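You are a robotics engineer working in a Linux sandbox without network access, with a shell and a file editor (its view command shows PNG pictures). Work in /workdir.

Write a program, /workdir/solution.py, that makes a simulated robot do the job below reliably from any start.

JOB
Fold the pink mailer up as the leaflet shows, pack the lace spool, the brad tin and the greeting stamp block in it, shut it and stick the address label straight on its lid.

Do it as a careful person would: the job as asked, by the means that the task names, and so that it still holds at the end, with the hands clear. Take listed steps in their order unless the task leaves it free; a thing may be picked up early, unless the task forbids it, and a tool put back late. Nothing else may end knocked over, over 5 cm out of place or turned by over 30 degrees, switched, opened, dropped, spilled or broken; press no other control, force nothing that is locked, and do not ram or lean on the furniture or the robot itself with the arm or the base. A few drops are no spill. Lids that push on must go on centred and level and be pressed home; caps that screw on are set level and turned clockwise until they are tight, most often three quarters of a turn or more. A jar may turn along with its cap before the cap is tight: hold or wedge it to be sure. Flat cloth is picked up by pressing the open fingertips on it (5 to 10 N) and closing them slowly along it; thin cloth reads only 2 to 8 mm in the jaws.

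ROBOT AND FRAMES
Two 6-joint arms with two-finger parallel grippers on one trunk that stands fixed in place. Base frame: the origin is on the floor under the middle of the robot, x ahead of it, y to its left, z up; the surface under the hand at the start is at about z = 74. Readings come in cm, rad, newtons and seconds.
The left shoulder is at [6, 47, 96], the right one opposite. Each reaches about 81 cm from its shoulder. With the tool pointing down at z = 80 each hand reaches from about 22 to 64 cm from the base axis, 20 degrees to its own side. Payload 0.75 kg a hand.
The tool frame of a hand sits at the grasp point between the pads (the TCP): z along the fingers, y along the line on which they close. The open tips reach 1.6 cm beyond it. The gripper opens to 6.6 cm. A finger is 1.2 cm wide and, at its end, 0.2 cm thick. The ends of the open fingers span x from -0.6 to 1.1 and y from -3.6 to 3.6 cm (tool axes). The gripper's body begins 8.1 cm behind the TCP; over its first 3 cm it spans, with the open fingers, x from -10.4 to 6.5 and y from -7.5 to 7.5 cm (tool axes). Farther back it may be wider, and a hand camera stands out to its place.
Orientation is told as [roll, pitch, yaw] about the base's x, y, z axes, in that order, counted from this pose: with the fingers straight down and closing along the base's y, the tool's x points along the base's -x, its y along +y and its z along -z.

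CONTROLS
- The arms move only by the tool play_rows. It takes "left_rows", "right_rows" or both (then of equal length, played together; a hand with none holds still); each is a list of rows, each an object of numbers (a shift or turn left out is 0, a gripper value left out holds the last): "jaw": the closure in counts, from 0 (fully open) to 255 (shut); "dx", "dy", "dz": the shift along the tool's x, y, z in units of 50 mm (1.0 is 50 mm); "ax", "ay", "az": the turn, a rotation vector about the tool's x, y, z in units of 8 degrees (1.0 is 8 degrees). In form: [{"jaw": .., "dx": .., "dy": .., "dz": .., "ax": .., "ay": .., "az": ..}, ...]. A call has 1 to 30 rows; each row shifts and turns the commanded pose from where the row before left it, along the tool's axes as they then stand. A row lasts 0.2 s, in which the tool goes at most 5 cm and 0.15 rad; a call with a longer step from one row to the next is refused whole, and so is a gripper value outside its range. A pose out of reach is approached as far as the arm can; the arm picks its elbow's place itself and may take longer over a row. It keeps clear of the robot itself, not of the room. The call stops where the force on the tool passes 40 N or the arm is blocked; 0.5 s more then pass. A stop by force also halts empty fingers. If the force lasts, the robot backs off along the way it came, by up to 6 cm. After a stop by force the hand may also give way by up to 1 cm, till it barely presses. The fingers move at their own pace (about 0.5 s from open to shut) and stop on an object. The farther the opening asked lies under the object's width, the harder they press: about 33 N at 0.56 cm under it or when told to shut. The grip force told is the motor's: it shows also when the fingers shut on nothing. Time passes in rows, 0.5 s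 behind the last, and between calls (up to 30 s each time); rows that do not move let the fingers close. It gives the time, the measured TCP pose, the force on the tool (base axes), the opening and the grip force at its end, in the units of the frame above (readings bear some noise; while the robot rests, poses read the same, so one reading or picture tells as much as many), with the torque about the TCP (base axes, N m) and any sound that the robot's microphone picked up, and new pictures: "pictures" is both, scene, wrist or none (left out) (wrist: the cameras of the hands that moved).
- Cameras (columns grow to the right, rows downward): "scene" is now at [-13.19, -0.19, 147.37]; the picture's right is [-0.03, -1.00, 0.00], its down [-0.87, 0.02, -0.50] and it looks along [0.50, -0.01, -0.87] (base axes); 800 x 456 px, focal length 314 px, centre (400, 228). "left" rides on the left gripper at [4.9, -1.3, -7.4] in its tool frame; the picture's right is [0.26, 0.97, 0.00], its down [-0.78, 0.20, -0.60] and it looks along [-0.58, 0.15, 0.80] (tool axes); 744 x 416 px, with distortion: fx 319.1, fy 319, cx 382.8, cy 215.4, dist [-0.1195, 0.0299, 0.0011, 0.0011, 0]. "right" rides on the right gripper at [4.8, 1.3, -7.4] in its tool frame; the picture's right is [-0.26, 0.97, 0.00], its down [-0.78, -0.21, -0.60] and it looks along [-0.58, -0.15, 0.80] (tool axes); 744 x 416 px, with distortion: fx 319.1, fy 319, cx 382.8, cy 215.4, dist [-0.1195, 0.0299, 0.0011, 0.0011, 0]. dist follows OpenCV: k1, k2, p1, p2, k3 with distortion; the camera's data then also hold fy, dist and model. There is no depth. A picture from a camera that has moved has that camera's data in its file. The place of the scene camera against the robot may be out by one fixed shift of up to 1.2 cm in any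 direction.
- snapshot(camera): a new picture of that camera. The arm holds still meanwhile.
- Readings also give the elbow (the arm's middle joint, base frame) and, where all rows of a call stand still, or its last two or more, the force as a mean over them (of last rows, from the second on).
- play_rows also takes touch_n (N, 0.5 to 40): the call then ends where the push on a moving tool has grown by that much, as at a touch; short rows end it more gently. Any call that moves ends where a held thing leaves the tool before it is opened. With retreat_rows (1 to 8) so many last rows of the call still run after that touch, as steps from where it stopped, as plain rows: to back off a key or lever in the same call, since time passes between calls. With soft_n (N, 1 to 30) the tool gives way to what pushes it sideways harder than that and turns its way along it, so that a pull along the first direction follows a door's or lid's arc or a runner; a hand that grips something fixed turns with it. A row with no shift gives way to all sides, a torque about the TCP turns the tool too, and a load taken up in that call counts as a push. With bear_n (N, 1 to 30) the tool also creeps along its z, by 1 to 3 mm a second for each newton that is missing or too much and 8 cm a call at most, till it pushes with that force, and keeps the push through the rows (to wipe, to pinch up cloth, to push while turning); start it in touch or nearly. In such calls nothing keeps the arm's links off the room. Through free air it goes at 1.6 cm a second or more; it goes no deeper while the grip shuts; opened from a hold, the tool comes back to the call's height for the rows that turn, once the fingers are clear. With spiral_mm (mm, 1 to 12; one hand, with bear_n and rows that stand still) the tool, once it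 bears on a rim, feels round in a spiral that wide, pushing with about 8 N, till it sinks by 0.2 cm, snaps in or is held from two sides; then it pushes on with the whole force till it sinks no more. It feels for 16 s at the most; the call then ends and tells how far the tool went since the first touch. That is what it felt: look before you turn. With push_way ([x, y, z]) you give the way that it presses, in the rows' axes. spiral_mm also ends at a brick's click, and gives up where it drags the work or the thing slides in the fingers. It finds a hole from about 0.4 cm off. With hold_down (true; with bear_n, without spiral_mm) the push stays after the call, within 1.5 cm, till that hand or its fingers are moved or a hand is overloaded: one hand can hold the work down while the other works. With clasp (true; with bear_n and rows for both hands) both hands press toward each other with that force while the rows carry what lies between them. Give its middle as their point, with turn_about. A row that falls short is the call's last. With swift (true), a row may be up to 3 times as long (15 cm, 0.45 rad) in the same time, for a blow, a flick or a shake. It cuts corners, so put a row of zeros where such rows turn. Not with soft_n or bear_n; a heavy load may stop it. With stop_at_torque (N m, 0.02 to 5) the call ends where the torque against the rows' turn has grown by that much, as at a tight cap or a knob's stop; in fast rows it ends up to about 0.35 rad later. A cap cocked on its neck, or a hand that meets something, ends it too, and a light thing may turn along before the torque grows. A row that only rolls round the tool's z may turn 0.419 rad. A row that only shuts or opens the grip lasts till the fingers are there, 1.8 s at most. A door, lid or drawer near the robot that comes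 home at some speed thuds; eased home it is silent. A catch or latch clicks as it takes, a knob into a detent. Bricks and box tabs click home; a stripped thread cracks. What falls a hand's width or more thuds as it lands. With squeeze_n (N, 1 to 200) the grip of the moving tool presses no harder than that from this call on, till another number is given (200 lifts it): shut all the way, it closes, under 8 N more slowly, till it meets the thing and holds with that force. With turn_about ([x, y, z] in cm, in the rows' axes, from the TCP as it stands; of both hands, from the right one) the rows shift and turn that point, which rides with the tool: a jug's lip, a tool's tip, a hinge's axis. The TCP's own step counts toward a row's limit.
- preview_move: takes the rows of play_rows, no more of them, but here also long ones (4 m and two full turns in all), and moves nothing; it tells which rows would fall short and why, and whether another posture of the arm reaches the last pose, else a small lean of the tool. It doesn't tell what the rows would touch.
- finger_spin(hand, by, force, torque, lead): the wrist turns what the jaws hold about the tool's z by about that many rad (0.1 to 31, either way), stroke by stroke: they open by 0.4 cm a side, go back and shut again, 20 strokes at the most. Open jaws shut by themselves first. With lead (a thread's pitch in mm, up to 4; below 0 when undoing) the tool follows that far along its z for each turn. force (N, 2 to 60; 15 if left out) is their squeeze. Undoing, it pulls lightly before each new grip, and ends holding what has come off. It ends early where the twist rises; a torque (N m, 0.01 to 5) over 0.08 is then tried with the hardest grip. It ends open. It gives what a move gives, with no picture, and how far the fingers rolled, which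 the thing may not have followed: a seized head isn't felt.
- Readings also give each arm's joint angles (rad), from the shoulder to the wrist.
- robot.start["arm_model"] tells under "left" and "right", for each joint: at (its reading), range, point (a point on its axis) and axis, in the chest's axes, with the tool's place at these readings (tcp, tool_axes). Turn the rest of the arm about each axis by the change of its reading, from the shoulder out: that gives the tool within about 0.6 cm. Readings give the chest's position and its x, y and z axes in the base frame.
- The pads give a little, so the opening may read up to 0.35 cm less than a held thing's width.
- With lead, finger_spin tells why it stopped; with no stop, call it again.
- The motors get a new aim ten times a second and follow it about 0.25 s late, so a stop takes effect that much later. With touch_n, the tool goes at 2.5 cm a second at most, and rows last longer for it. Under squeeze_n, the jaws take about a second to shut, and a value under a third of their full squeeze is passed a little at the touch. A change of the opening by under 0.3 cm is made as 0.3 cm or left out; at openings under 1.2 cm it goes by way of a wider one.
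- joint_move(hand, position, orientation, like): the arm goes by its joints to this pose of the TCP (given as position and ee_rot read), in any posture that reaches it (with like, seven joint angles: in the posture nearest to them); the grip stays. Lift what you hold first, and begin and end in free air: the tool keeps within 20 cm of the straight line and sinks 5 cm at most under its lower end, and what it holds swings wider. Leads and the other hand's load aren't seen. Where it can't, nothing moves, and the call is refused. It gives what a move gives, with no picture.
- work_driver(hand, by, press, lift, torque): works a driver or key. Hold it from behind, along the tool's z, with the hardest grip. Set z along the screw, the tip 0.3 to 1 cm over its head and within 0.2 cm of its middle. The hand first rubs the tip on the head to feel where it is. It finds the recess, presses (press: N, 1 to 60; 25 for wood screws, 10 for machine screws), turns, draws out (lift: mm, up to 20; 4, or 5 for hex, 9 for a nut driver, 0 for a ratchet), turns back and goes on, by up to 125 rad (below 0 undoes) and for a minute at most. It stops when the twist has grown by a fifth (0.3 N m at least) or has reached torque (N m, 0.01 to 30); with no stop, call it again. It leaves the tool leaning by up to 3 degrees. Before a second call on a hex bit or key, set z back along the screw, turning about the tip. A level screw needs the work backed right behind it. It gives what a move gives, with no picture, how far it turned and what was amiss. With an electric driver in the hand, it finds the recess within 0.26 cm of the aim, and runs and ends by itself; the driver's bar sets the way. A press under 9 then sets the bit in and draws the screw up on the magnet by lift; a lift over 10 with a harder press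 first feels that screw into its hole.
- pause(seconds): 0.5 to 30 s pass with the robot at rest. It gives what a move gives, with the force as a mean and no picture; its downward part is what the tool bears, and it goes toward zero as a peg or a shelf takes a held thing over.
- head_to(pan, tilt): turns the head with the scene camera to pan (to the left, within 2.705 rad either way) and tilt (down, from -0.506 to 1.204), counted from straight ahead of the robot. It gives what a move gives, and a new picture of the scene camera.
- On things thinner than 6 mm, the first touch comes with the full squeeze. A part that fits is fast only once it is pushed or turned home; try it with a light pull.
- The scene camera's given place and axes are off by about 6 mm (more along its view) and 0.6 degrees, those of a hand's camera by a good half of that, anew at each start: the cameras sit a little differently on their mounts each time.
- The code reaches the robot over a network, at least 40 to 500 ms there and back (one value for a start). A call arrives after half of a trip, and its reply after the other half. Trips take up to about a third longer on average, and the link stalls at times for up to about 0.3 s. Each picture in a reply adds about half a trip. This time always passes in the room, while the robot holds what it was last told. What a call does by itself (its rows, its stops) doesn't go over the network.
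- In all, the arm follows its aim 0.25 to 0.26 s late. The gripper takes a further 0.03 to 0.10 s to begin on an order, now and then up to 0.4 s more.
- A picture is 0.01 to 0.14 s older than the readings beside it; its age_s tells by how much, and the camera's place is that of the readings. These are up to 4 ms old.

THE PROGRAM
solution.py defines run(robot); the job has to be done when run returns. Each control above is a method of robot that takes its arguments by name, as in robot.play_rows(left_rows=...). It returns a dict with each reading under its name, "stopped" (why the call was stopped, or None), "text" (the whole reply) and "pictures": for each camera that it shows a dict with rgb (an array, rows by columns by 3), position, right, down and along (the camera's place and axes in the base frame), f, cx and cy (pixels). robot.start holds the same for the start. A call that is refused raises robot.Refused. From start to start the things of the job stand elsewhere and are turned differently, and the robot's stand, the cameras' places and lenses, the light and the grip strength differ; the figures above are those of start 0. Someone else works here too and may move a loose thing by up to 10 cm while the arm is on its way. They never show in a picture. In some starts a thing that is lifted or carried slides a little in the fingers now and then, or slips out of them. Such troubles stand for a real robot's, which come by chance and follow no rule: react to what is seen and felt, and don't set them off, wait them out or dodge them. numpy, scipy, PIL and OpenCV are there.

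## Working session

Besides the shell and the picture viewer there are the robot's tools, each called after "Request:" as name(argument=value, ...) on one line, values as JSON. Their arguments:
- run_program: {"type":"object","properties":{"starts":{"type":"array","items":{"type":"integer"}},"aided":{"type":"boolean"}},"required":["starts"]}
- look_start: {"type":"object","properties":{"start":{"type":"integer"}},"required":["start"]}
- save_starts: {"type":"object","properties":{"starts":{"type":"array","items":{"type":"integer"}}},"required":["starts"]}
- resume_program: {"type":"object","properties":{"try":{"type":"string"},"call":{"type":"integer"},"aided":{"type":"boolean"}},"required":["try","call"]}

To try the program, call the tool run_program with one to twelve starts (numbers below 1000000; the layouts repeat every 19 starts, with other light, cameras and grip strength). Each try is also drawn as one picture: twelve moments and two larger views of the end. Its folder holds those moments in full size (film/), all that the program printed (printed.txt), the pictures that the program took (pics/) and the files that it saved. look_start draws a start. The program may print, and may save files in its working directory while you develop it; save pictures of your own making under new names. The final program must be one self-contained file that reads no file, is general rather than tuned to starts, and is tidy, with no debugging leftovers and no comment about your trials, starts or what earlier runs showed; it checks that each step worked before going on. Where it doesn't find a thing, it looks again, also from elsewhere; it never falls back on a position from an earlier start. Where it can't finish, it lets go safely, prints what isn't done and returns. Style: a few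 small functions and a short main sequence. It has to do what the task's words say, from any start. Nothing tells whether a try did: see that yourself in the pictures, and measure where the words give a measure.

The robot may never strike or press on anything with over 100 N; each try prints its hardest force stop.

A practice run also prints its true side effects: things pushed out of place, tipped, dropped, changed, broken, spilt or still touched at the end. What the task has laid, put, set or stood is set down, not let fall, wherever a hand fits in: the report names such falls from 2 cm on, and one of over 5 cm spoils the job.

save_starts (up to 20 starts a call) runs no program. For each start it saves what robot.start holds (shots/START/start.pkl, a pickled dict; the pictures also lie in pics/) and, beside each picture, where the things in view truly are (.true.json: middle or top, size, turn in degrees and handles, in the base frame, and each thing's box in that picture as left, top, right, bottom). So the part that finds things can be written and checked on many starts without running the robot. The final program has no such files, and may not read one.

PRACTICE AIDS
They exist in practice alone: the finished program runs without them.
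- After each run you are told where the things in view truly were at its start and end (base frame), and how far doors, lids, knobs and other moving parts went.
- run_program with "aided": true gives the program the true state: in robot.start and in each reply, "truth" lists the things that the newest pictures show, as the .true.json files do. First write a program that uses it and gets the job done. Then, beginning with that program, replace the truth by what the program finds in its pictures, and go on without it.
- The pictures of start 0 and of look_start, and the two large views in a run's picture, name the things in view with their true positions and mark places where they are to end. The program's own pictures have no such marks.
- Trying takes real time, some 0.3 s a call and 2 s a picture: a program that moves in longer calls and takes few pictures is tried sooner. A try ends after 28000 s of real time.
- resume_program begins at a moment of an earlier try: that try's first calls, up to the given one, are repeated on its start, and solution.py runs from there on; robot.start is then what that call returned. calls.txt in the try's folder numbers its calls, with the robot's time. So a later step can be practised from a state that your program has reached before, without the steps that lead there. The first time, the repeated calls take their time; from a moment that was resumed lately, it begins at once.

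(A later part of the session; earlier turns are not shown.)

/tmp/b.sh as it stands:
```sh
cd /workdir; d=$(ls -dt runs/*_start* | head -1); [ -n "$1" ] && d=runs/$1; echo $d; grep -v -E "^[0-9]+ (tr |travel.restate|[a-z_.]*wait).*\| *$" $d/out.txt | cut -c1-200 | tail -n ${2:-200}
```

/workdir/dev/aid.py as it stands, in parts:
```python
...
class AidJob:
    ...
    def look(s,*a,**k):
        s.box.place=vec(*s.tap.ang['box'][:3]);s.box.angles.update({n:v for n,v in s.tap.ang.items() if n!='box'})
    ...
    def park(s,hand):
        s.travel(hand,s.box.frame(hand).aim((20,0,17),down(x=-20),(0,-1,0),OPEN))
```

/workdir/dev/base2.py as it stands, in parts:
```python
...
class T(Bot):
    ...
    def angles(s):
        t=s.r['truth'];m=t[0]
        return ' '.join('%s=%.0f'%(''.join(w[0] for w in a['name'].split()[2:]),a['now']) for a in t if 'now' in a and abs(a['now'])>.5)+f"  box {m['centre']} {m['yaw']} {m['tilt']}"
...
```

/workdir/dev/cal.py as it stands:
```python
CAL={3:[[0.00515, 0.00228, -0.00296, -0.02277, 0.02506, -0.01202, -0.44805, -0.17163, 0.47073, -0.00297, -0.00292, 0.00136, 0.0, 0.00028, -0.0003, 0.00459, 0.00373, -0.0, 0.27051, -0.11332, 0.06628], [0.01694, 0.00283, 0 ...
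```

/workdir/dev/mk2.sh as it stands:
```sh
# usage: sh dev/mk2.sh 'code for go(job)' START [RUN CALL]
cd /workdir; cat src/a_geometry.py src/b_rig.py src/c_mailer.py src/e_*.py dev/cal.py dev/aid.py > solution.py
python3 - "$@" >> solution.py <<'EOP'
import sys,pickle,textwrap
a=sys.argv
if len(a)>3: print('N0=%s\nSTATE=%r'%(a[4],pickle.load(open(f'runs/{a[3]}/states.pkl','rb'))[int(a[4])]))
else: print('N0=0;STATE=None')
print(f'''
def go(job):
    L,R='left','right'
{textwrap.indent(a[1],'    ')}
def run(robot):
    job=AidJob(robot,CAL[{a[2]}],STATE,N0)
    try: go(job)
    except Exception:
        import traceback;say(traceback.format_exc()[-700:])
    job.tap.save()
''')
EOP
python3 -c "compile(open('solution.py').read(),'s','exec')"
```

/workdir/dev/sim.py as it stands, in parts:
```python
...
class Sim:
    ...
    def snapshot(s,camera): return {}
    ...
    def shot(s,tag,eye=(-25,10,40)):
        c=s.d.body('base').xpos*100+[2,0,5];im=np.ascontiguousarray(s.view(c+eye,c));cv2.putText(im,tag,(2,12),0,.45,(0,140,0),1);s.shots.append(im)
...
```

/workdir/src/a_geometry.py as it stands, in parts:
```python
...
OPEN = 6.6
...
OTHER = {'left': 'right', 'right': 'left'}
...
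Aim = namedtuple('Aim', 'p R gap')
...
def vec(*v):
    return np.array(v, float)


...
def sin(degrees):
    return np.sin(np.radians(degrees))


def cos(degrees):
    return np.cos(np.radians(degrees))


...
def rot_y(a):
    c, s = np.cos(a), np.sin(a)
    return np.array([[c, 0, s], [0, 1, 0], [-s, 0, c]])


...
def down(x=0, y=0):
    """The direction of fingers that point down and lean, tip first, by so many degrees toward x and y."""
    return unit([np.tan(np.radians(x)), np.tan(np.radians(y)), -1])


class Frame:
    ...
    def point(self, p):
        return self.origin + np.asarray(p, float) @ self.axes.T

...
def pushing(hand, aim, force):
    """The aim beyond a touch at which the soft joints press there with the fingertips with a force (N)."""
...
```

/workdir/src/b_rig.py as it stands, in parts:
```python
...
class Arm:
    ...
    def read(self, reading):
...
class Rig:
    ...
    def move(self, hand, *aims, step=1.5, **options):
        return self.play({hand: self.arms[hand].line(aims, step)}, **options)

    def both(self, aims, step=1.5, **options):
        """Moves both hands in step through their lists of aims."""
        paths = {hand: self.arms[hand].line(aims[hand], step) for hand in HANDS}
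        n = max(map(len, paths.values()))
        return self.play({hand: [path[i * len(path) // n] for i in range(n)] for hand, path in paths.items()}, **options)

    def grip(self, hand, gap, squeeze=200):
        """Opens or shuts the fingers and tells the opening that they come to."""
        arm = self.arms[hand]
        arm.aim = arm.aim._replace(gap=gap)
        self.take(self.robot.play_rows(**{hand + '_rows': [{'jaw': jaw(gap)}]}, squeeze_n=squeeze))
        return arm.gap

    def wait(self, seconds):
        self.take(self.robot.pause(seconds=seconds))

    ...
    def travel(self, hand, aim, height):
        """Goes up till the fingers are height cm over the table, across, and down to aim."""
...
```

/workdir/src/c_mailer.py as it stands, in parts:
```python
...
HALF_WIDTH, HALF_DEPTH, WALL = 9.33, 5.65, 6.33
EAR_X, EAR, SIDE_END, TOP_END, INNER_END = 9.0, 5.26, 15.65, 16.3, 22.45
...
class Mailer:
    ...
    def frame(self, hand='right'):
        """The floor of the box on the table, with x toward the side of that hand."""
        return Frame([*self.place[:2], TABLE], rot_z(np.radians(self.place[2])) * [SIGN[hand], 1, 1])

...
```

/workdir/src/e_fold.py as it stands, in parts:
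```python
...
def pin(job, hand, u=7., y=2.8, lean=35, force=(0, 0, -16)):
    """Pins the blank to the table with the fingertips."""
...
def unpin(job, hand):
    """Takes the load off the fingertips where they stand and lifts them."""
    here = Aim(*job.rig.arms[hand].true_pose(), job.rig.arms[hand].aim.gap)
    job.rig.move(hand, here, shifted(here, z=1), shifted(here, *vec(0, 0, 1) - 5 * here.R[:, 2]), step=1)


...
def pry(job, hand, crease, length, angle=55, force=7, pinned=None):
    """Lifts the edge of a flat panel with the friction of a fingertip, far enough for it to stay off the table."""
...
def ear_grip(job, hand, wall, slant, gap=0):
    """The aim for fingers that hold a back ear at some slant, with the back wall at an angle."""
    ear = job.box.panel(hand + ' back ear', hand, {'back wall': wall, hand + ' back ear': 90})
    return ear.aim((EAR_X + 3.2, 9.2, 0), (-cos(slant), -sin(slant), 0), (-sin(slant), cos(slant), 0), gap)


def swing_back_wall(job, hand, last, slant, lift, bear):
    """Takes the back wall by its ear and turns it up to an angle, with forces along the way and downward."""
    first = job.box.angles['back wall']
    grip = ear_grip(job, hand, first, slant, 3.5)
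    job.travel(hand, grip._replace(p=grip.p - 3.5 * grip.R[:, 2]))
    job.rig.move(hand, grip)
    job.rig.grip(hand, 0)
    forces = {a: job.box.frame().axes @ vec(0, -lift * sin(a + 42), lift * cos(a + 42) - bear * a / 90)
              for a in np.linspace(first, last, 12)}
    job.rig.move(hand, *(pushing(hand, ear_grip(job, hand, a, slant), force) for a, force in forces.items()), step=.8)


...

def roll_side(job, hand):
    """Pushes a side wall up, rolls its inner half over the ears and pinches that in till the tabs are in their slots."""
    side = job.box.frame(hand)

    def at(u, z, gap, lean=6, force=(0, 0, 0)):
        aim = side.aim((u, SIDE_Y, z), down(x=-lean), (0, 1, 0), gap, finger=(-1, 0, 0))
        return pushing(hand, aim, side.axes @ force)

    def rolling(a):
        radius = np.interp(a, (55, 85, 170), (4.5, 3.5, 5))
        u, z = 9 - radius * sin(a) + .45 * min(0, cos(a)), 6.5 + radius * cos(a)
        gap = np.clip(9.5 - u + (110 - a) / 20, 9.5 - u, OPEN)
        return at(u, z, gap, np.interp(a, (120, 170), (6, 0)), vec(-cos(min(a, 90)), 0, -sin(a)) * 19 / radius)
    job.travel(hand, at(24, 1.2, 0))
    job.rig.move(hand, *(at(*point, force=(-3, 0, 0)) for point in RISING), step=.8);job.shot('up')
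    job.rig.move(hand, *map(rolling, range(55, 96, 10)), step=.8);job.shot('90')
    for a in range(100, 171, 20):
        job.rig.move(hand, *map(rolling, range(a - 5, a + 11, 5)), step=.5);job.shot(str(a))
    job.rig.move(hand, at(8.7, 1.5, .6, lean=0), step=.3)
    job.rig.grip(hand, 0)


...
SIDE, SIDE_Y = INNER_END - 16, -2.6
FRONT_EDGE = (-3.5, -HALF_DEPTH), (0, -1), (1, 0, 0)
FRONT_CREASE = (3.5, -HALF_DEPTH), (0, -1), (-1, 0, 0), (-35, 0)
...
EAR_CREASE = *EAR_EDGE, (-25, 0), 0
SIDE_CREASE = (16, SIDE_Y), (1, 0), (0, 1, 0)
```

```bash
sh /tmp/b.sh
```

```text
runs/045_start0
80 tr l [20.1 -0.1 17] e[0.1 -0.1 0] F[-3 4 -1] w6.6 | lbe=90 rbe=90 fw=81 lfe=83 rfe=85 box[37.1 -5.2 -87 0] 
81 go.unpin r [3.9 8.1 6] e[0 -0.1 0] F[-4 5 -4] w0.0 |  
84 go.pin l [2 1.1 0.5] e[-1.6 0.9 3.2] F[-1 1 27] w0.0 |  
86 go.swing_back_wall r [9 9.2 3.4] e[0 0 0] F[-6 10 -3] w3.5 |  
87 swing_back_wall.grip r [9.1 9.2 3.2] e[0.1 0 -0.1] F[-6 9 0] w0.2 |  
88 go.swing_back_wall r [9 4.6 4.8] e[0.3 0.6 0.3] F[4 -2 10] w0.2 | bw=60 
89 go.release_back_wall r [9.1 7 4.7] e[0.1 0.1 -0.1] F[5 -6 3] w0.2 | bw=31 
90 let_go.grip r [9.1 7 4.7] e[0.1 0.1 -0.1] F[-2 0 -1] w3.5 | bw=23 
91 release_back_wall.let_go r [9 6 8.6] e[0 0 -0.1] F[-4 5 -2] w3.5 |  
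92 go.unpin l [4.2 1 5.9] e[0.1 -0.1 -0.1] F[-6 4 -4] w0.0 |  box[37.6 -5.2 -87 22] 
()
    ~~~~~~~~~~~~~~~^^^^^^^^^^^^^^^^^^
  File "solution.py", line 521, in swing_back_wall
    job.travel(hand, grip._replace(p=grip.p - 3.5 * grip.R[:, 2]))
    ~~~~~~~~~~^^^^^^^^^^^^^^^^^^^^^^^^^^^^^^^^^^^^^^^^^^^^^^^^^^^^
  File "solution.py", line 629, in travel
    else: s.rig.travel(hand,aim,s.height)
          ~~~~~~~~~~~~^^^^^^^^^^^^^^^^^^^
  File "solution.py", line 328, in travel
    path = arm.line([up], 3) + arm.arc(up, over) + [over] + arm.line([aim], 2, start=over)
                               ~~~~~~~^^^^^^^^^^
  File "solution.py", line 254, in arc
    raise Failed(f'a place is out of the {self.hand} arm\'s reach')
<run_path>.Failed: a place is out of the right arm's reach
```

```bash
cd /workdir; python3 - <<'E'
s=open('src/e_fold.py').read()
a=s.index("def swing_back_wall");b=s.index("def roll_side")
s=s[:a]+'''def swing_back_wall(job, hand, slant, first, last, lift=0, bear=0):
    """Turns the back wall by its ear from one angle to another, with forces along the way and downward."""
    def aim(a):
        force = job.box.frame().axes @ vec(0, -lift * sin(a + 42), lift * cos(a + 42) - bear)
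        return pushing(hand, ear_grip(job, hand, a, slant), force)
    job.rig.move(hand, *map(aim, np.linspace(first, last, 10)), step=.8)


def raise_back_wall(job, hand):
    """Brings the back wall upright in two strokes and goes on holding it by its ear, pressed onto the table."""
    other = OTHER[hand]
    pin(job, other, u=2, y=1, lean=25, force=(0, 0, -19))
    job.look()
    job.travel(hand, ear_grip(job, hand, 0, 20, 3.5))
    job.rig.grip(hand, 0)
    swing_back_wall(job, hand, 20, 0, 63, lift=4)
    job.rig.wait(5)
    swing_back_wall(job, hand, 20, 58, 30)
    job.rig.grip(hand, 2.5)
    job.look()
    angle = job.box.angles['back wall']
    job.rig.move(hand, ear_grip(job, hand, angle, 52, 2.5))
    job.rig.grip(hand, 0)
    swing_back_wall(job, hand, 52, angle, 55, bear=5)
    unpin(job, other)
    job.park(other)
    swing_back_wall(job, hand, 52, 55, 89, bear=15)


'''+s[b:]
open('src/e_fold.py','w').write(s)
E
cat > /tmp/x.txt <<'E'
h=R;o=L
job.park(L);unpin(job,R);job.park(R)
raise_back_wall(job,h);job.look()
pry(job,o,SIDE_CREASE,SIDE,66);job.look()
roll_side(job,o);job.look();job.shot('end')
job.tap.snapshot(camera='scene')
job.rig.grip(o,3)
E
sh dev/mk2.sh "$(cat /tmp/x.txt)" 0 041_start0 79
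```

```text
(no output)
```

Request:
resume_program(try="041_start0", call=79, aided=true)

```text
start 0: the program ran to its end; ended at 347 s after 35 calls; force stops 1, the hardest at 42 N; side effects: swap box right back ear is still touched; swap box left inner is still touched; picture: runs/046_start0/film.png
truly, at the start (base frame, cm): pink mailer middle [31.5, -7.0, 74.1], turned -54.0 degrees; lace spool middle [28.0, 34.5, 75.3], turned 88.0 degrees; pink mailer inside top [31.9, -6.8, 74.3], turned -54.0 degrees; brad tin middle [27.6, 25.1, 75.3], turned -92.0 degrees; greeting stamp block middle [32.8, 29.6, 75.3], turned -92.0 degrees; address label middle [39.6, 29.4, 82.0], turned -92.0 degrees; pink mailer back wall middle [38.6, -1.8, 74.1], turned to -0.0 degrees (shut 90.0, open 0.0); pink mailer left back ear middle [31.7, 7.4, 74.1], turned to 0.0 degrees (shut 90.0, open 0.0); pink mailer lid middle [45.6, 3.3, 74.1], turned to -0.0 degrees (shut 90.0, open 0.0); pink mailer left outer wall middle [24.1, 3.0, 74.1], turned to -0.0 degrees (shut 90.0, open 0.0); pink mailer right back ear middle [45.3, -11.1, 74.1], turned to 0.0 degrees (shut 90.0, open 0.0); pink mailer front wall middle [24.5, -12.2, 74.1], turned to 0.0 degrees (shut 90.0, open 0.0); pink mailer left lid wing middle [39.4, 11.8, 74.1], turned to 0.0 degrees (shut 90.0, open 0.0); pink mailer right outer wall middle [39.0, -17.1, 74.1], turned to -0.0 degrees (shut 90.0, open 0.0); pink mailer left wall top middle [22.1, 5.8, 74.1], turned to 0.0 degrees (shut 90.0, open 0.0); pink mailer right lid wing middle [51.9, -5.1, 74.1], turned to 0.0 degrees (shut 90.0, open 0.0)
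truly, at the end (base frame, cm): pink mailer middle [37.3, -4.8, 74.2], turned -88.0 degrees; lace spool middle [28.0, 34.5, 75.3], turned 88.0 degrees; pink mailer inside top [37.7, -4.8, 74.3], turned -88.0 degrees; brad tin middle [27.6, 25.1, 75.3], turned -92.0 degrees; greeting stamp block middle [32.8, 29.6, 75.3], turned -92.0 degrees; address label middle [39.6, 29.4, 82.0], turned -92.0 degrees; pink mailer right back ear middle [40.6, -13.8, 77.2], turned to 87.5 degrees (shut 90.0, open 0.0); pink mailer left inner wall middle [37.1, 2.5, 77.7], turned to 57.9 degrees (shut 90.0, open 0.0); pink mailer left wall top middle [37.0, 4.3, 80.4], turned to 94.3 degrees (shut 90.0, open 0.0); pink mailer right front ear middle [34.2, -14.1, 77.3], turned to 84.6 degrees (shut 90.0, open 0.0); pink mailer left outer wall middle [37.0, 4.6, 77.3], turned to 88.8 degrees (shut 90.0, open 0.0); pink mailer right outer wall middle [37.6, -17.3, 74.2], turned to 0.2 degrees (shut 90.0, open 0.0); pink mailer front wall middle [31.4, -5.0, 77.3], turned to 86.0 degrees (shut 90.0, open 0.0); pink mailer left back ear middle [40.1, 4.3, 77.2], turned to 89.5 degrees (shut 90.0, open 0.0); pink mailer right wall top middle [37.7, -20.8, 74.2], turned to -0.1 degrees (shut 90.0, open 0.0); pink mailer right lid wing middle [43.0, -15.2, 86.0], turned to 0.1 degrees (shut 90.0, open 0.0)
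truly, parts that move: pink mailer back wall turns from 90 (shut) to 0 (open) degrees: -0 at the start, -0 to 91.3 on the way, 91 at the end; pink mailer left back ear turns from 90 (shut) to 0 (open) degrees: 0 at the start, 0 to 109.5 on the way, 89.5 at the end; pink mailer lid turns from 90 (shut) to 0 (open) degrees: -0 at the start, -0 to 0.2 on the way, 0.2 at the end; pink mailer left outer wall turns from 90 (shut) to 0 (open) degrees: -0 at the start, -0 to 91 on the way, 88.8 at the end; pink mailer right back ear turns from 90 (shut) to 0 (open) degrees: 0 at the start, 0 to 91.3 on the way, 87.5 at the end; pink mailer front wall turns from 90 (shut) to 0 (open) degrees: 0 at the start, 0 to 86 on the way, 86 at the end; pink mailer left lid wing turns from 90 (shut) to 0 (open) degrees: 0 at the start, 0 to 0.1 on the way, 0.1 at the end; pink mailer right outer wall turns from 90 (shut) to 0 (open) degrees: -0 at the start, -0 to 0.2 on the way, 0.2 at the end
```

```bash
sh /tmp/b.sh
```

```text
runs/046_start0
80 tr l [20.1 0 17] e[0.1 0 0] F[-3 4 -1] w6.6 | lbe=90 rbe=90 fw=81 lfe=83 rfe=85 box[37.1 -5.2 -87 0] 
81 go.unpin r [3.9 8.1 6] e[-0.1 -0.1 0.1] F[-4 5 -4] w0.0 |  
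84 raise_back_wall.pin l [2 0.9 0.5] e[-1.6 0.9 3.2] F[-1 1 25] w0.0 |  
87 raise_back_wall.grip r [9.1 8.9 3.2] e[0.1 -0.3 -0.2] F[3 -4 2] w0.2 |  
88 raise_back_wall.swing_back_wall r [9.1 4.3 4.6] e[0.4 0.6 0.1] F[1 1 6] w0.2 | bw=63 
90 raise_back_wall.swing_back_wall r [9.1 6.9 4.5] e[0 -0.2 -0.2] F[6 -5 2] w0.2 | bw=30 
91 raise_back_wall.grip r [9.1 6.9 4.5] e[0 -0.2 -0.2] F[0 -1 0] w2.5 |  
92 go.raise_back_wall r [9 7.1 4.6] e[0 0 -0.1] F[4 -7 1] w2.5 |  
93 raise_back_wall.grip r [9.1 7.1 4.7] e[0.1 0 0] F[4 -8 0] w0.2 |  
94 raise_back_wall.swing_back_wall r [9.1 5 4.9] e[-0.1 0.2 0.6] F[-3 2 4] w0.2 | bw=55 
95 raise_back_wall.unpin l [4.1 0.7 5.9] e[0 -0.1 -0.1] F[-5 4 -3] w0.0 |  
97 raise_back_wall.swing_back_wall r [9 2.3 3.6] e[-0.8 0.5 1.4] F[2 -4 22] w0.2 | bw=91 
100 go.pry l [20.2 -2.6 0.4] e[0 0 0.6] F[6 -5 22] w6.6 |  
101 go.pry l [19.4 -2.4 0.3] e[1.6 0.7 -0.2] F[21 -8 15] w6.6 |  
102 go.pry l [15.5 -2.5 6.4] e[0.4 0.6 0.4] F[9 -4 11] w6.6 | lwt=4 liw=64 
103 go.pry l [20.6 -2.5 6.2] e[0 0.1 0] F[-4 4 -3] w6.6 | lwt=1 liw=30 
105 go.roll_side l [10.5 -2.6 9.7] e[0.1 0.3 0.1] F[6 -3 1] w6.0 | low=66 lwt=11 liw=64 box[37.6 -5.9 -87 0] 
106 go.roll_side l [7 -2.7 7.4] e[-1 0.1 2.1] F[4 -5 20] w5.0 | low=84 lwt=8 liw=82 
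107 go.roll_side l [6.3 -2.7 7.4] e[-1.2 0.1 3] F[12 -8 28] w4.4 | lbe=102 low=91 lwt=22 liw=61 
108 go.roll_side l [6 -2.7 7] e[-1.6 0 3.9] F[13 -10 32] w4.1 | lbe=106 lwt=75 liw=44 
109 go.roll_side l [6.2 -2.7 7] e[-1.7 -0.1 4.8] F[1 0 7] w3.5 | lbe=110 liw=43 stopped in row 4 (left hand): the force on the tool passed its limit at 42 N (th
110 go.roll_side l [6.1 -2.5 4.7] e[-2.4 0.1 3.2] F[-3 -1 16] w1.7 | lbe=90 low=89 fw=86 lwt=98 liw=54 
111 go.roll_side l [6.7 -2.4 4.6] e[-2.2 0.1 3.1] F[-11 3 9] w0.5 |  
112 roll_side.grip l [7 -2.4 4.6] e[-1.8 0.1 3.1] F[-3 0 10] w0.0 |  
114 go.grip l [7.4 -3.4 4.8] e[-2.2 -0.2 3.3] F[-4 1 2] w3.0 | rbe=88 lwt=94 liw=58 box[37.3 -4.8 -88 0] 
```

```bash
cd /workdir; python3 - <<'E'
s=open('src/e_fold.py').read()
s=s.replace("gap = np.clip(9.5 - u + (110 - a) / 20, 9.5 - u, OPEN)","gap = min(np.interp(a, (110, 135), (11.3, 9.5)) - u, OPEN)")
s=s.replace("(4.5, 3.5, 5))","(4.5, 3.3, 5))")
open('src/e_fold.py','w').write(s)
E
cat > /tmp/x.txt <<'E'
h=R;o=L
roll_side(job,o);job.look();job.shot('end')
job.tap.snapshot(camera='scene')
job.rig.grip(o,3)
E
sh dev/mk2.sh "$(cat /tmp/x.txt)" 0 046_start0 103; cat > /tmp/r.py <<'E'
E
```

```text
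(no output)
```

Request:
resume_program(try="046_start0", call=103, aided=true)

```text
start 0: the program ran to its end; ended at 352 s after 11 calls; force stops 0; side effects: swap box right back ear is still touched; swap box left side is still touched; swap box left inner is still touched; picture: runs/047_start0/film.png
truly, at the start (base frame, cm): pink mailer middle [31.5, -7.0, 74.1], turned -54.0 degrees; lace spool middle [28.0, 34.5, 75.3], turned 88.0 degrees; pink mailer inside top [31.9, -6.8, 74.3], turned -54.0 degrees; brad tin middle [27.6, 25.1, 75.3], turned -92.0 degrees; greeting stamp block middle [32.8, 29.6, 75.3], turned -92.0 degrees; address label middle [39.6, 29.4, 82.0], turned -92.0 degrees; pink mailer back wall middle [38.6, -1.8, 74.1], turned to -0.0 degrees (shut 90.0, open 0.0); pink mailer left back ear middle [31.7, 7.4, 74.1], turned to 0.0 degrees (shut 90.0, open 0.0); pink mailer lid middle [45.6, 3.3, 74.1], turned to -0.0 degrees (shut 90.0, open 0.0); pink mailer left outer wall middle [24.1, 3.0, 74.1], turned to -0.0 degrees (shut 90.0, open 0.0); pink mailer right back ear middle [45.3, -11.1, 74.1], turned to 0.0 degrees (shut 90.0, open 0.0); pink mailer front wall middle [24.5, -12.2, 74.1], turned to 0.0 degrees (shut 90.0, open 0.0); pink mailer left lid wing middle [39.4, 11.8, 74.1], turned to 0.0 degrees (shut 90.0, open 0.0); pink mailer right outer wall middle [39.0, -17.1, 74.1], turned to -0.0 degrees (shut 90.0, open 0.0); pink mailer left wall top middle [22.1, 5.8, 74.1], turned to 0.0 degrees (shut 90.0, open 0.0); pink mailer right lid wing middle [51.9, -5.1, 74.1], turned to 0.0 degrees (shut 90.0, open 0.0)
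truly, at the end (base frame, cm): pink mailer middle [37.7, -6.0, 74.1], turned -87.0 degrees; lace spool middle [28.0, 34.5, 75.3], turned 88.0 degrees; pink mailer inside top [38.1, -6.0, 74.3], turned -87.0 degrees; brad tin middle [27.6, 25.1, 75.3], turned -92.0 degrees; greeting stamp block middle [32.8, 29.6, 75.3], turned -92.0 degrees; address label middle [39.6, 29.4, 82.0], turned -92.0 degrees; pink mailer right back ear middle [41.2, -14.8, 77.1], turned to 92.1 degrees (shut 90.0, open 0.0); pink mailer left wall top middle [37.3, 3.4, 80.8], turned to 5.9 degrees (shut 90.0, open 0.0); pink mailer left inner wall middle [37.4, 0.9, 79.2], turned to 123.5 degrees (shut 90.0, open 0.0); pink mailer right front ear middle [35.1, -15.4, 77.1], turned to 84.7 degrees (shut 90.0, open 0.0); pink mailer left outer wall middle [37.3, 3.4, 77.3], turned to 88.9 degrees (shut 90.0, open 0.0); pink mailer right outer wall middle [38.3, -18.5, 74.2], turned to 0.2 degrees (shut 90.0, open 0.0); pink mailer left back ear middle [40.3, 3.1, 77.1], turned to 90.5 degrees (shut 90.0, open 0.0); pink mailer right wall top middle [38.5, -22.0, 74.2], turned to -0.1 degrees (shut 90.0, open 0.0); pink mailer right lid wing middle [43.7, -16.3, 86.0], turned to 0.1 degrees (shut 90.0, open 0.0); pink mailer front wall middle [32.2, -6.3, 77.3], turned to 91.6 degrees (shut 90.0, open 0.0)
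truly, parts that move: pink mailer back wall turns from 90 (shut) to 0 (open) degrees: -0 at the start, -0 to 91.3 on the way, 90.9 at the end; pink mailer left back ear turns from 90 (shut) to 0 (open) degrees: 0 at the start, 0 to 97.5 on the way, 90.5 at the end; pink mailer lid turns from 90 (shut) to 0 (open) degrees: -0 at the start, -0 to 0.2 on the way, 0.2 at the end; pink mailer left outer wall turns from 90 (shut) to 0 (open) degrees: -0 at the start, -0 to 90.6 on the way, 88.9 at the end; pink mailer right back ear turns from 90 (shut) to 0 (open) degrees: 0 at the start, 0 to 92.1 on the way, 92.1 at the end; pink mailer front wall turns from 90 (shut) to 0 (open) degrees: 0 at the start, 0 to 91.8 on the way, 91.6 at the end; pink mailer left lid wing turns from 90 (shut) to 0 (open) degrees: 0 at the start, 0 to 0.1 on the way, 0.1 at the end; pink mailer right outer wall turns from 90 (shut) to 0 (open) degrees: -0 at the start, -0 to 0.2 on the way, 0.2 at the end
```

```bash
sh /tmp/b.sh
```

```text
runs/047_start0
104 tr l [24.2 -2.6 1.1] e[0.2 0 -0.1] F[0 0 2] w0.0 | bw=91 lbe=90 rbe=90 fw=82 liw=30 lfe=83 rfe=84 box[37.1 -5.2 -87 0] 
105 go.roll_side l [10.6 -2.6 9.6] e[0.2 0.3 0.1] F[6 -2 1] w6.0 | low=66 lwt=11 liw=65 box[37.7 -5.9 -87 0] 
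106 go.roll_side l [8.3 -2.7 5.9] e[-0.4 0.1 0.7] F[2 -2 9] w5.9 | low=75 liw=103 
107 go.roll_side l [7.7 -2.7 5.6] e[-0.8 0.1 1.3] F[0 -1 11] w5.9 | low=81 fw=84 
108 go.roll_side l [6.8 -2.6 5.3] e[-1.1 0 2.1] F[5 -3 19] w4.7 | low=87 fw=87 lwt=0 liw=113 
109 go.roll_side l [6.6 -2.6 5.2] e[-1.4 0 3] F[10 -7 26] w4.6 | low=90 fw=89 lwt=-8 liw=120 
110 go.roll_side l [6.6 -2.6 5.1] e[-1.9 0 3.6] F[7 -6 28] w4.4 | lbe=97 
111 go.roll_side l [6.7 -2.6 5.2] e[-2.2 -0.1 3.6] F[-8 1 18] w4.2 | fw=90 
112 roll_side.grip l [7.1 -2.6 5.1] e[-1.8 -0.1 3.6] F[-1 -3 22] w3.5 | liw=126 
114 go.grip l [8.1 -3.1 5] e[-1.6 0 3.5] F[1 -1 1] w3.0 | lbe=91 rbe=92 lwt=6 liw=124  left hand out of reach, approached as far as the arm can: row 1 (row 1: the arm can't take that pose from this po
```

```bash
cd /workdir
python3 - <<'E'
s=open('src/e_fold.py').read()
a=s.index("def roll_side");b=s.index("FRONT_EDGE =")
s=s[:a]+'''def tipped(job, hand, aim, angle):
    """An aim of the hand that holds the box, with the box tipped over its edge on that hand's side."""
    side = job.box.frame(hand)
    edge, spin = side.point((HALF_WIDTH, 0, 0)), side.axes @ rot_y(np.radians(angle)) @ side.axes.T
    return Aim(edge + spin @ (aim.p - edge), spin @ aim.R, aim.gap)


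def roll_side(job, hand):
    """Pushes a side wall up, rolls its inner half over the ears and pinches that in till the tabs are in their slots."""
    side, holder = job.box.frame(hand), OTHER[hand]
    level = job.rig.arms[holder].aim

    def at(u, z, gap, lean=6, force=(0, 0, 0)):
        aim = side.aim((u, SIDE_Y, z), down(x=-lean), (0, 1, 0), gap, finger=(-1, 0, 0))
        return pushing(hand, aim, side.axes @ force)

    def rising(a):
        return at(HALF_WIDTH + SIDE * cos(a) + .75, SIDE * sin(a) - 2.8, np.interp(a, (40, 80), (0, OPEN)), force=(-2, 0, 0))

    def rolling(a):
        radius = np.interp(a, (0, 85, 170), (3.9, 3.4, 5))
        u, z = 9 - radius * sin(a) + .45 * min(0, cos(a)), 6.5 + radius * cos(a)
        gap = min(np.interp(a, (110, 135), (11.3, 9.5)) - u, OPEN)
        return at(u, z, gap, np.interp(a, (120, 170), (6, 0)), vec(-cos(min(a, 90)), 0, -sin(a)) * 19 / radius)
    job.rig.move(holder, *(tipped(job, holder, level, a) for a in (4, 8, 12)), step=.6)
    job.travel(hand, at(24.5, 3, 0))
    job.rig.move(hand, at(22.3, 3.2, 0), step=.6)
    job.rig.both({hand: [rising(34)], holder: [tipped(job, holder, level, a) for a in (8, 4, 0)]}, step=.4)
    job.rig.move(hand, *map(rising, range(42, 91, 8)), step=1);job.shot('up')
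    job.rig.move(hand, *map(rolling, range(5, 46, 10)), step=.8);job.shot('45')
    job.rig.move(hand, *map(rolling, range(55, 96, 10)), step=.8);job.shot('90')
    for a in range(100, 171, 20):
        job.rig.move(hand, *map(rolling, range(a - 5, a + 11, 5)), step=.5);job.shot(str(a))
    job.rig.move(hand, at(8.7, 1.5, .6, lean=0), step=.3)
    job.rig.grip(hand, 0)


SIDE, SIDE_Y = INNER_END - HALF_WIDTH, -2.6
'''+s[b:]
s=s.replace("SIDE_CREASE = (16, SIDE_Y), (1, 0), (0, 1, 0)\n","").replace("SIDE_CREASE = (16, SIDE_Y), (1, 0), (0, 1, 0)","")
open('src/e_fold.py','w').write(s)
E
cat > /tmp/x.txt <<'E'
h=R;o=L
roll_side(job,o);job.look();job.shot('end')
job.tap.snapshot(camera='scene')
job.rig.grip(o,3)
E
sh dev/mk2.sh "$(cat /tmp/x.txt)" 0 046_start0 97
cat > /tmp/r.sh <<'E'
E
```

```text
(no output)
```

Request:
resume_program(try="046_start0", call=97, aided=true)

```text
start 0: the program ran to its end; ended at 338 s after 16 calls; force stops 0; side effects: swap box right back ear is still touched; swap box left inner is still touched; picture: runs/048_start0/film.png
truly, at the start (base frame, cm): pink mailer middle [31.5, -7.0, 74.1], turned -54.0 degrees; lace spool middle [28.0, 34.5, 75.3], turned 88.0 degrees; pink mailer inside top [31.9, -6.8, 74.3], turned -54.0 degrees; brad tin middle [27.6, 25.1, 75.3], turned -92.0 degrees; greeting stamp block middle [32.8, 29.6, 75.3], turned -92.0 degrees; address label middle [39.6, 29.4, 82.0], turned -92.0 degrees; pink mailer back wall middle [38.6, -1.8, 74.1], turned to -0.0 degrees (shut 90.0, open 0.0); pink mailer left back ear middle [31.7, 7.4, 74.1], turned to 0.0 degrees (shut 90.0, open 0.0); pink mailer lid middle [45.6, 3.3, 74.1], turned to -0.0 degrees (shut 90.0, open 0.0); pink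 mailer left outer wall middle [24.1, 3.0, 74.1], turned to -0.0 degrees (shut 90.0, open 0.0); pink mailer right back ear middle [45.3, -11.1, 74.1], turned to 0.0 degrees (shut 90.0, open 0.0); pink mailer front wall middle [24.5, -12.2, 74.1], turned to 0.0 degrees (shut 90.0, open 0.0); pink mailer left lid wing middle [39.4, 11.8, 74.1], turned to 0.0 degrees (shut 90.0, open 0.0); pink mailer right outer wall middle [39.0, -17.1, 74.1], turned to -0.0 degrees (shut 90.0, open 0.0); pink mailer left wall top middle [22.1, 5.8, 74.1], turned to 0.0 degrees (shut 90.0, open 0.0); pink mailer right lid wing middle [51.9, -5.1, 74.1], turned to 0.0 degrees (shut 90.0, open 0.0)
truly, at the end (base frame, cm): pink mailer middle [37.7, -5.5, 74.2], turned -88.0 degrees; lace spool middle [28.0, 34.5, 75.3], turned 88.0 degrees; pink mailer inside top [38.1, -5.5, 74.3], turned -88.0 degrees; brad tin middle [27.6, 25.1, 75.3], turned -92.0 degrees; greeting stamp block middle [32.8, 29.6, 75.3], turned -92.0 degrees; address label middle [39.6, 29.4, 82.0], turned -92.0 degrees; pink mailer left front ear middle [33.7, 3.3, 77.5], turned to 89.2 degrees (shut 90.0, open 0.0); pink mailer right back ear middle [41.2, -14.3, 77.1], turned to 90.7 degrees (shut 90.0, open 0.0); pink mailer left inner wall middle [37.3, 2.1, 77.9], turned to 91.7 degrees (shut 90.0, open 0.0); pink mailer left outer wall middle [37.3, 3.9, 77.3], turned to 88.5 degrees (shut 90.0, open 0.0); pink mailer left wall top middle [37.3, 3.6, 80.6], turned to 66.6 degrees (shut 90.0, open 0.0); pink mailer right front ear middle [34.5, -14.9, 77.5], turned to 84.9 degrees (shut 90.0, open 0.0); pink mailer right outer wall middle [38.2, -18.0, 74.2], turned to 0.5 degrees (shut 90.0, open 0.0);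 pink mailer left back ear middle [40.4, 3.6, 77.1], turned to 89.5 degrees (shut 90.0, open 0.0); pink mailer right wall top middle [38.4, -21.5, 74.2], turned to 0.1 degrees (shut 90.0, open 0.0); pink mailer right lid wing middle [43.6, -15.8, 86.0], turned to 0.1 degrees (shut 90.0, open 0.0)
truly, parts that move: pink mailer back wall turns from 90 (shut) to 0 (open) degrees: -0 at the start, -0 to 91.3 on the way, 90.9 at the end; pink mailer left back ear turns from 90 (shut) to 0 (open) degrees: 0 at the start, 0 to 90.5 on the way, 89.5 at the end; pink mailer lid turns from 90 (shut) to 0 (open) degrees: -0 at the start, -0 to 0.2 on the way, 0.2 at the end; pink mailer left outer wall turns from 90 (shut) to 0 (open) degrees: -0 at the start, -0.4 to 90.4 on the way, 88.5 at the end; pink mailer right back ear turns from 90 (shut) to 0 (open) degrees: 0 at the start, 0 to 92.5 on the way, 90.7 at the end; pink mailer front wall turns from 90 (shut) to 0 (open) degrees: 0 at the start, 0 to 82.9 on the way, 82.9 at the end; pink mailer left lid wing turns from 90 (shut) to 0 (open) degrees: 0 at the start, 0 to 0.1 on the way, 0.1 at the end; pink mailer right outer wall turns from 90 (shut) to 0 (open) degrees: -0 at the start, -0 to 10.5 on the way, 0.5 at the end
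```

```bash
sh /tmp/b.sh
```

```text
runs/048_start0
98 go.roll_side r [9.6 2.4 3.6] e[-0.7 0.6 1.6] F[1 -3 14] w0.2 | bw=91 lbe=90 rbe=90 fw=82 row=10 lfe=83 rfe=83 box[37.2 -5.3 -87 10] 
101 go.roll_side l [23.3 -2.2 2.8] e[1 0.4 -0.4] F[11 -4 3] w0.0 |  box[37.4 -5.4 -88 10] 
102 roll_side.both l [20.9 -2.2 4.8] e[0.3 0.5 0.2] F[3 0 -3] w0.0 r [9.2 2.6 3.6] e[-0.5 0.9 1.4] F[8 -6 23] w0.2 | low=22 row=1 lwt=14 liw=13 box[37.5 -5.4 -88 0] 
103 go.roll_side l [13.2 -2.6 10.1] e[0.1 0.3 0] F[6 -3 2] w6.6 | low=75 lwt=21 liw=15 
104 go.roll_side l [8.3 -3 9] e[-0.2 0.2 0.4] F[5 -3 3] w4.8 | low=90 lwt=36 liw=20 
105 go.roll_side l [8.4 -2.9 5.4] e[-0.2 -0.2 0.2] F[3 -3 4] w5.9 | low=88 lwt=81 liw=27 
106 go.roll_side l [8.2 -2.8 4.7] e[-0.3 0 0.4] F[-1 0 5] w5.9 | liw=36 
107 go.roll_side l [7.6 -2.6 3.6] e[-0.2 0.1 0.4] F[5 -3 3] w4.4 | liw=51 rfe=85 
108 go.roll_side l [8 -2.5 2.5] e[-0.1 0.2 0.4] F[1 -1 0] w3.1 | liw=72 stopped in row 4 (left hand): the held thing left the tool; the commanded pose i
109 go.roll_side l [8 -2.2 2.6] e[-0.6 0.4 1.1] F[6 -3 1] w1.8 | rbe=92 liw=88 box[37.8 -5.9 -87 0] 
110 go.roll_side l [8.4 -2.3 2.6] e[-0.6 0.3 1.1] F[-6 4 -2] w0.8 | lwt=70 liw=110 
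111 roll_side.grip l [8.4 -2.3 2.6] e[-0.6 0.3 1.1] F[-6 4 -2] w0.8 |  
113 go.grip l [9.1 -2.9 2.7] e[-0.6 0.3 1.2] F[-7 4 -2] w3.1 | lwt=67 liw=92 box[37.7 -5.5 -88 0] 
```

```bash
cd /workdir && ls src dev runs | head -120
```

```text
dev:
aid.py
all.py
base0.py
base1.py
base2.py
cal.py
cam.py
e10.py
e11.py
e2.py
e3.py
e4.py
e5.py
e6.py
e7.py
e8.py
e9.py
fit0.py
kin.py
loc.py
mk.sh
mk2.sh
off.py
old_shovel.py
sheet.py
sim.py
t1.py
t10.py
t2.py
t3.py
t4.py
t5.py
t6.py
t7.py
t8.py
t9.py
top.py

runs:
002_start0
003_start0
003_start3
004_start3
005_start3
006_start3
007_start3
008_start3
009_start3
010_start3
011_start3
012_start3
013_start3
014_start3
015_start3
016_start3
017_start3
018_start3
019_start3
020_start3
021_start12
021_start3
021_start7
022_start3
023_start3
024_start0
025_start0
026_start0
027_start0
028_start0
029_start0
030_start0
031_start0
032_start0
033_start0
034_start0
035_start0
036_start0
037_start0
038_start0
039_start0
040_start0
041_start0
042_start0
043_start0
044_start0
045_start0
046_start0
047_start0
048_start0

src:
a_geometry.py
b_rig.py
c_mailer.py
e_fold.py
```

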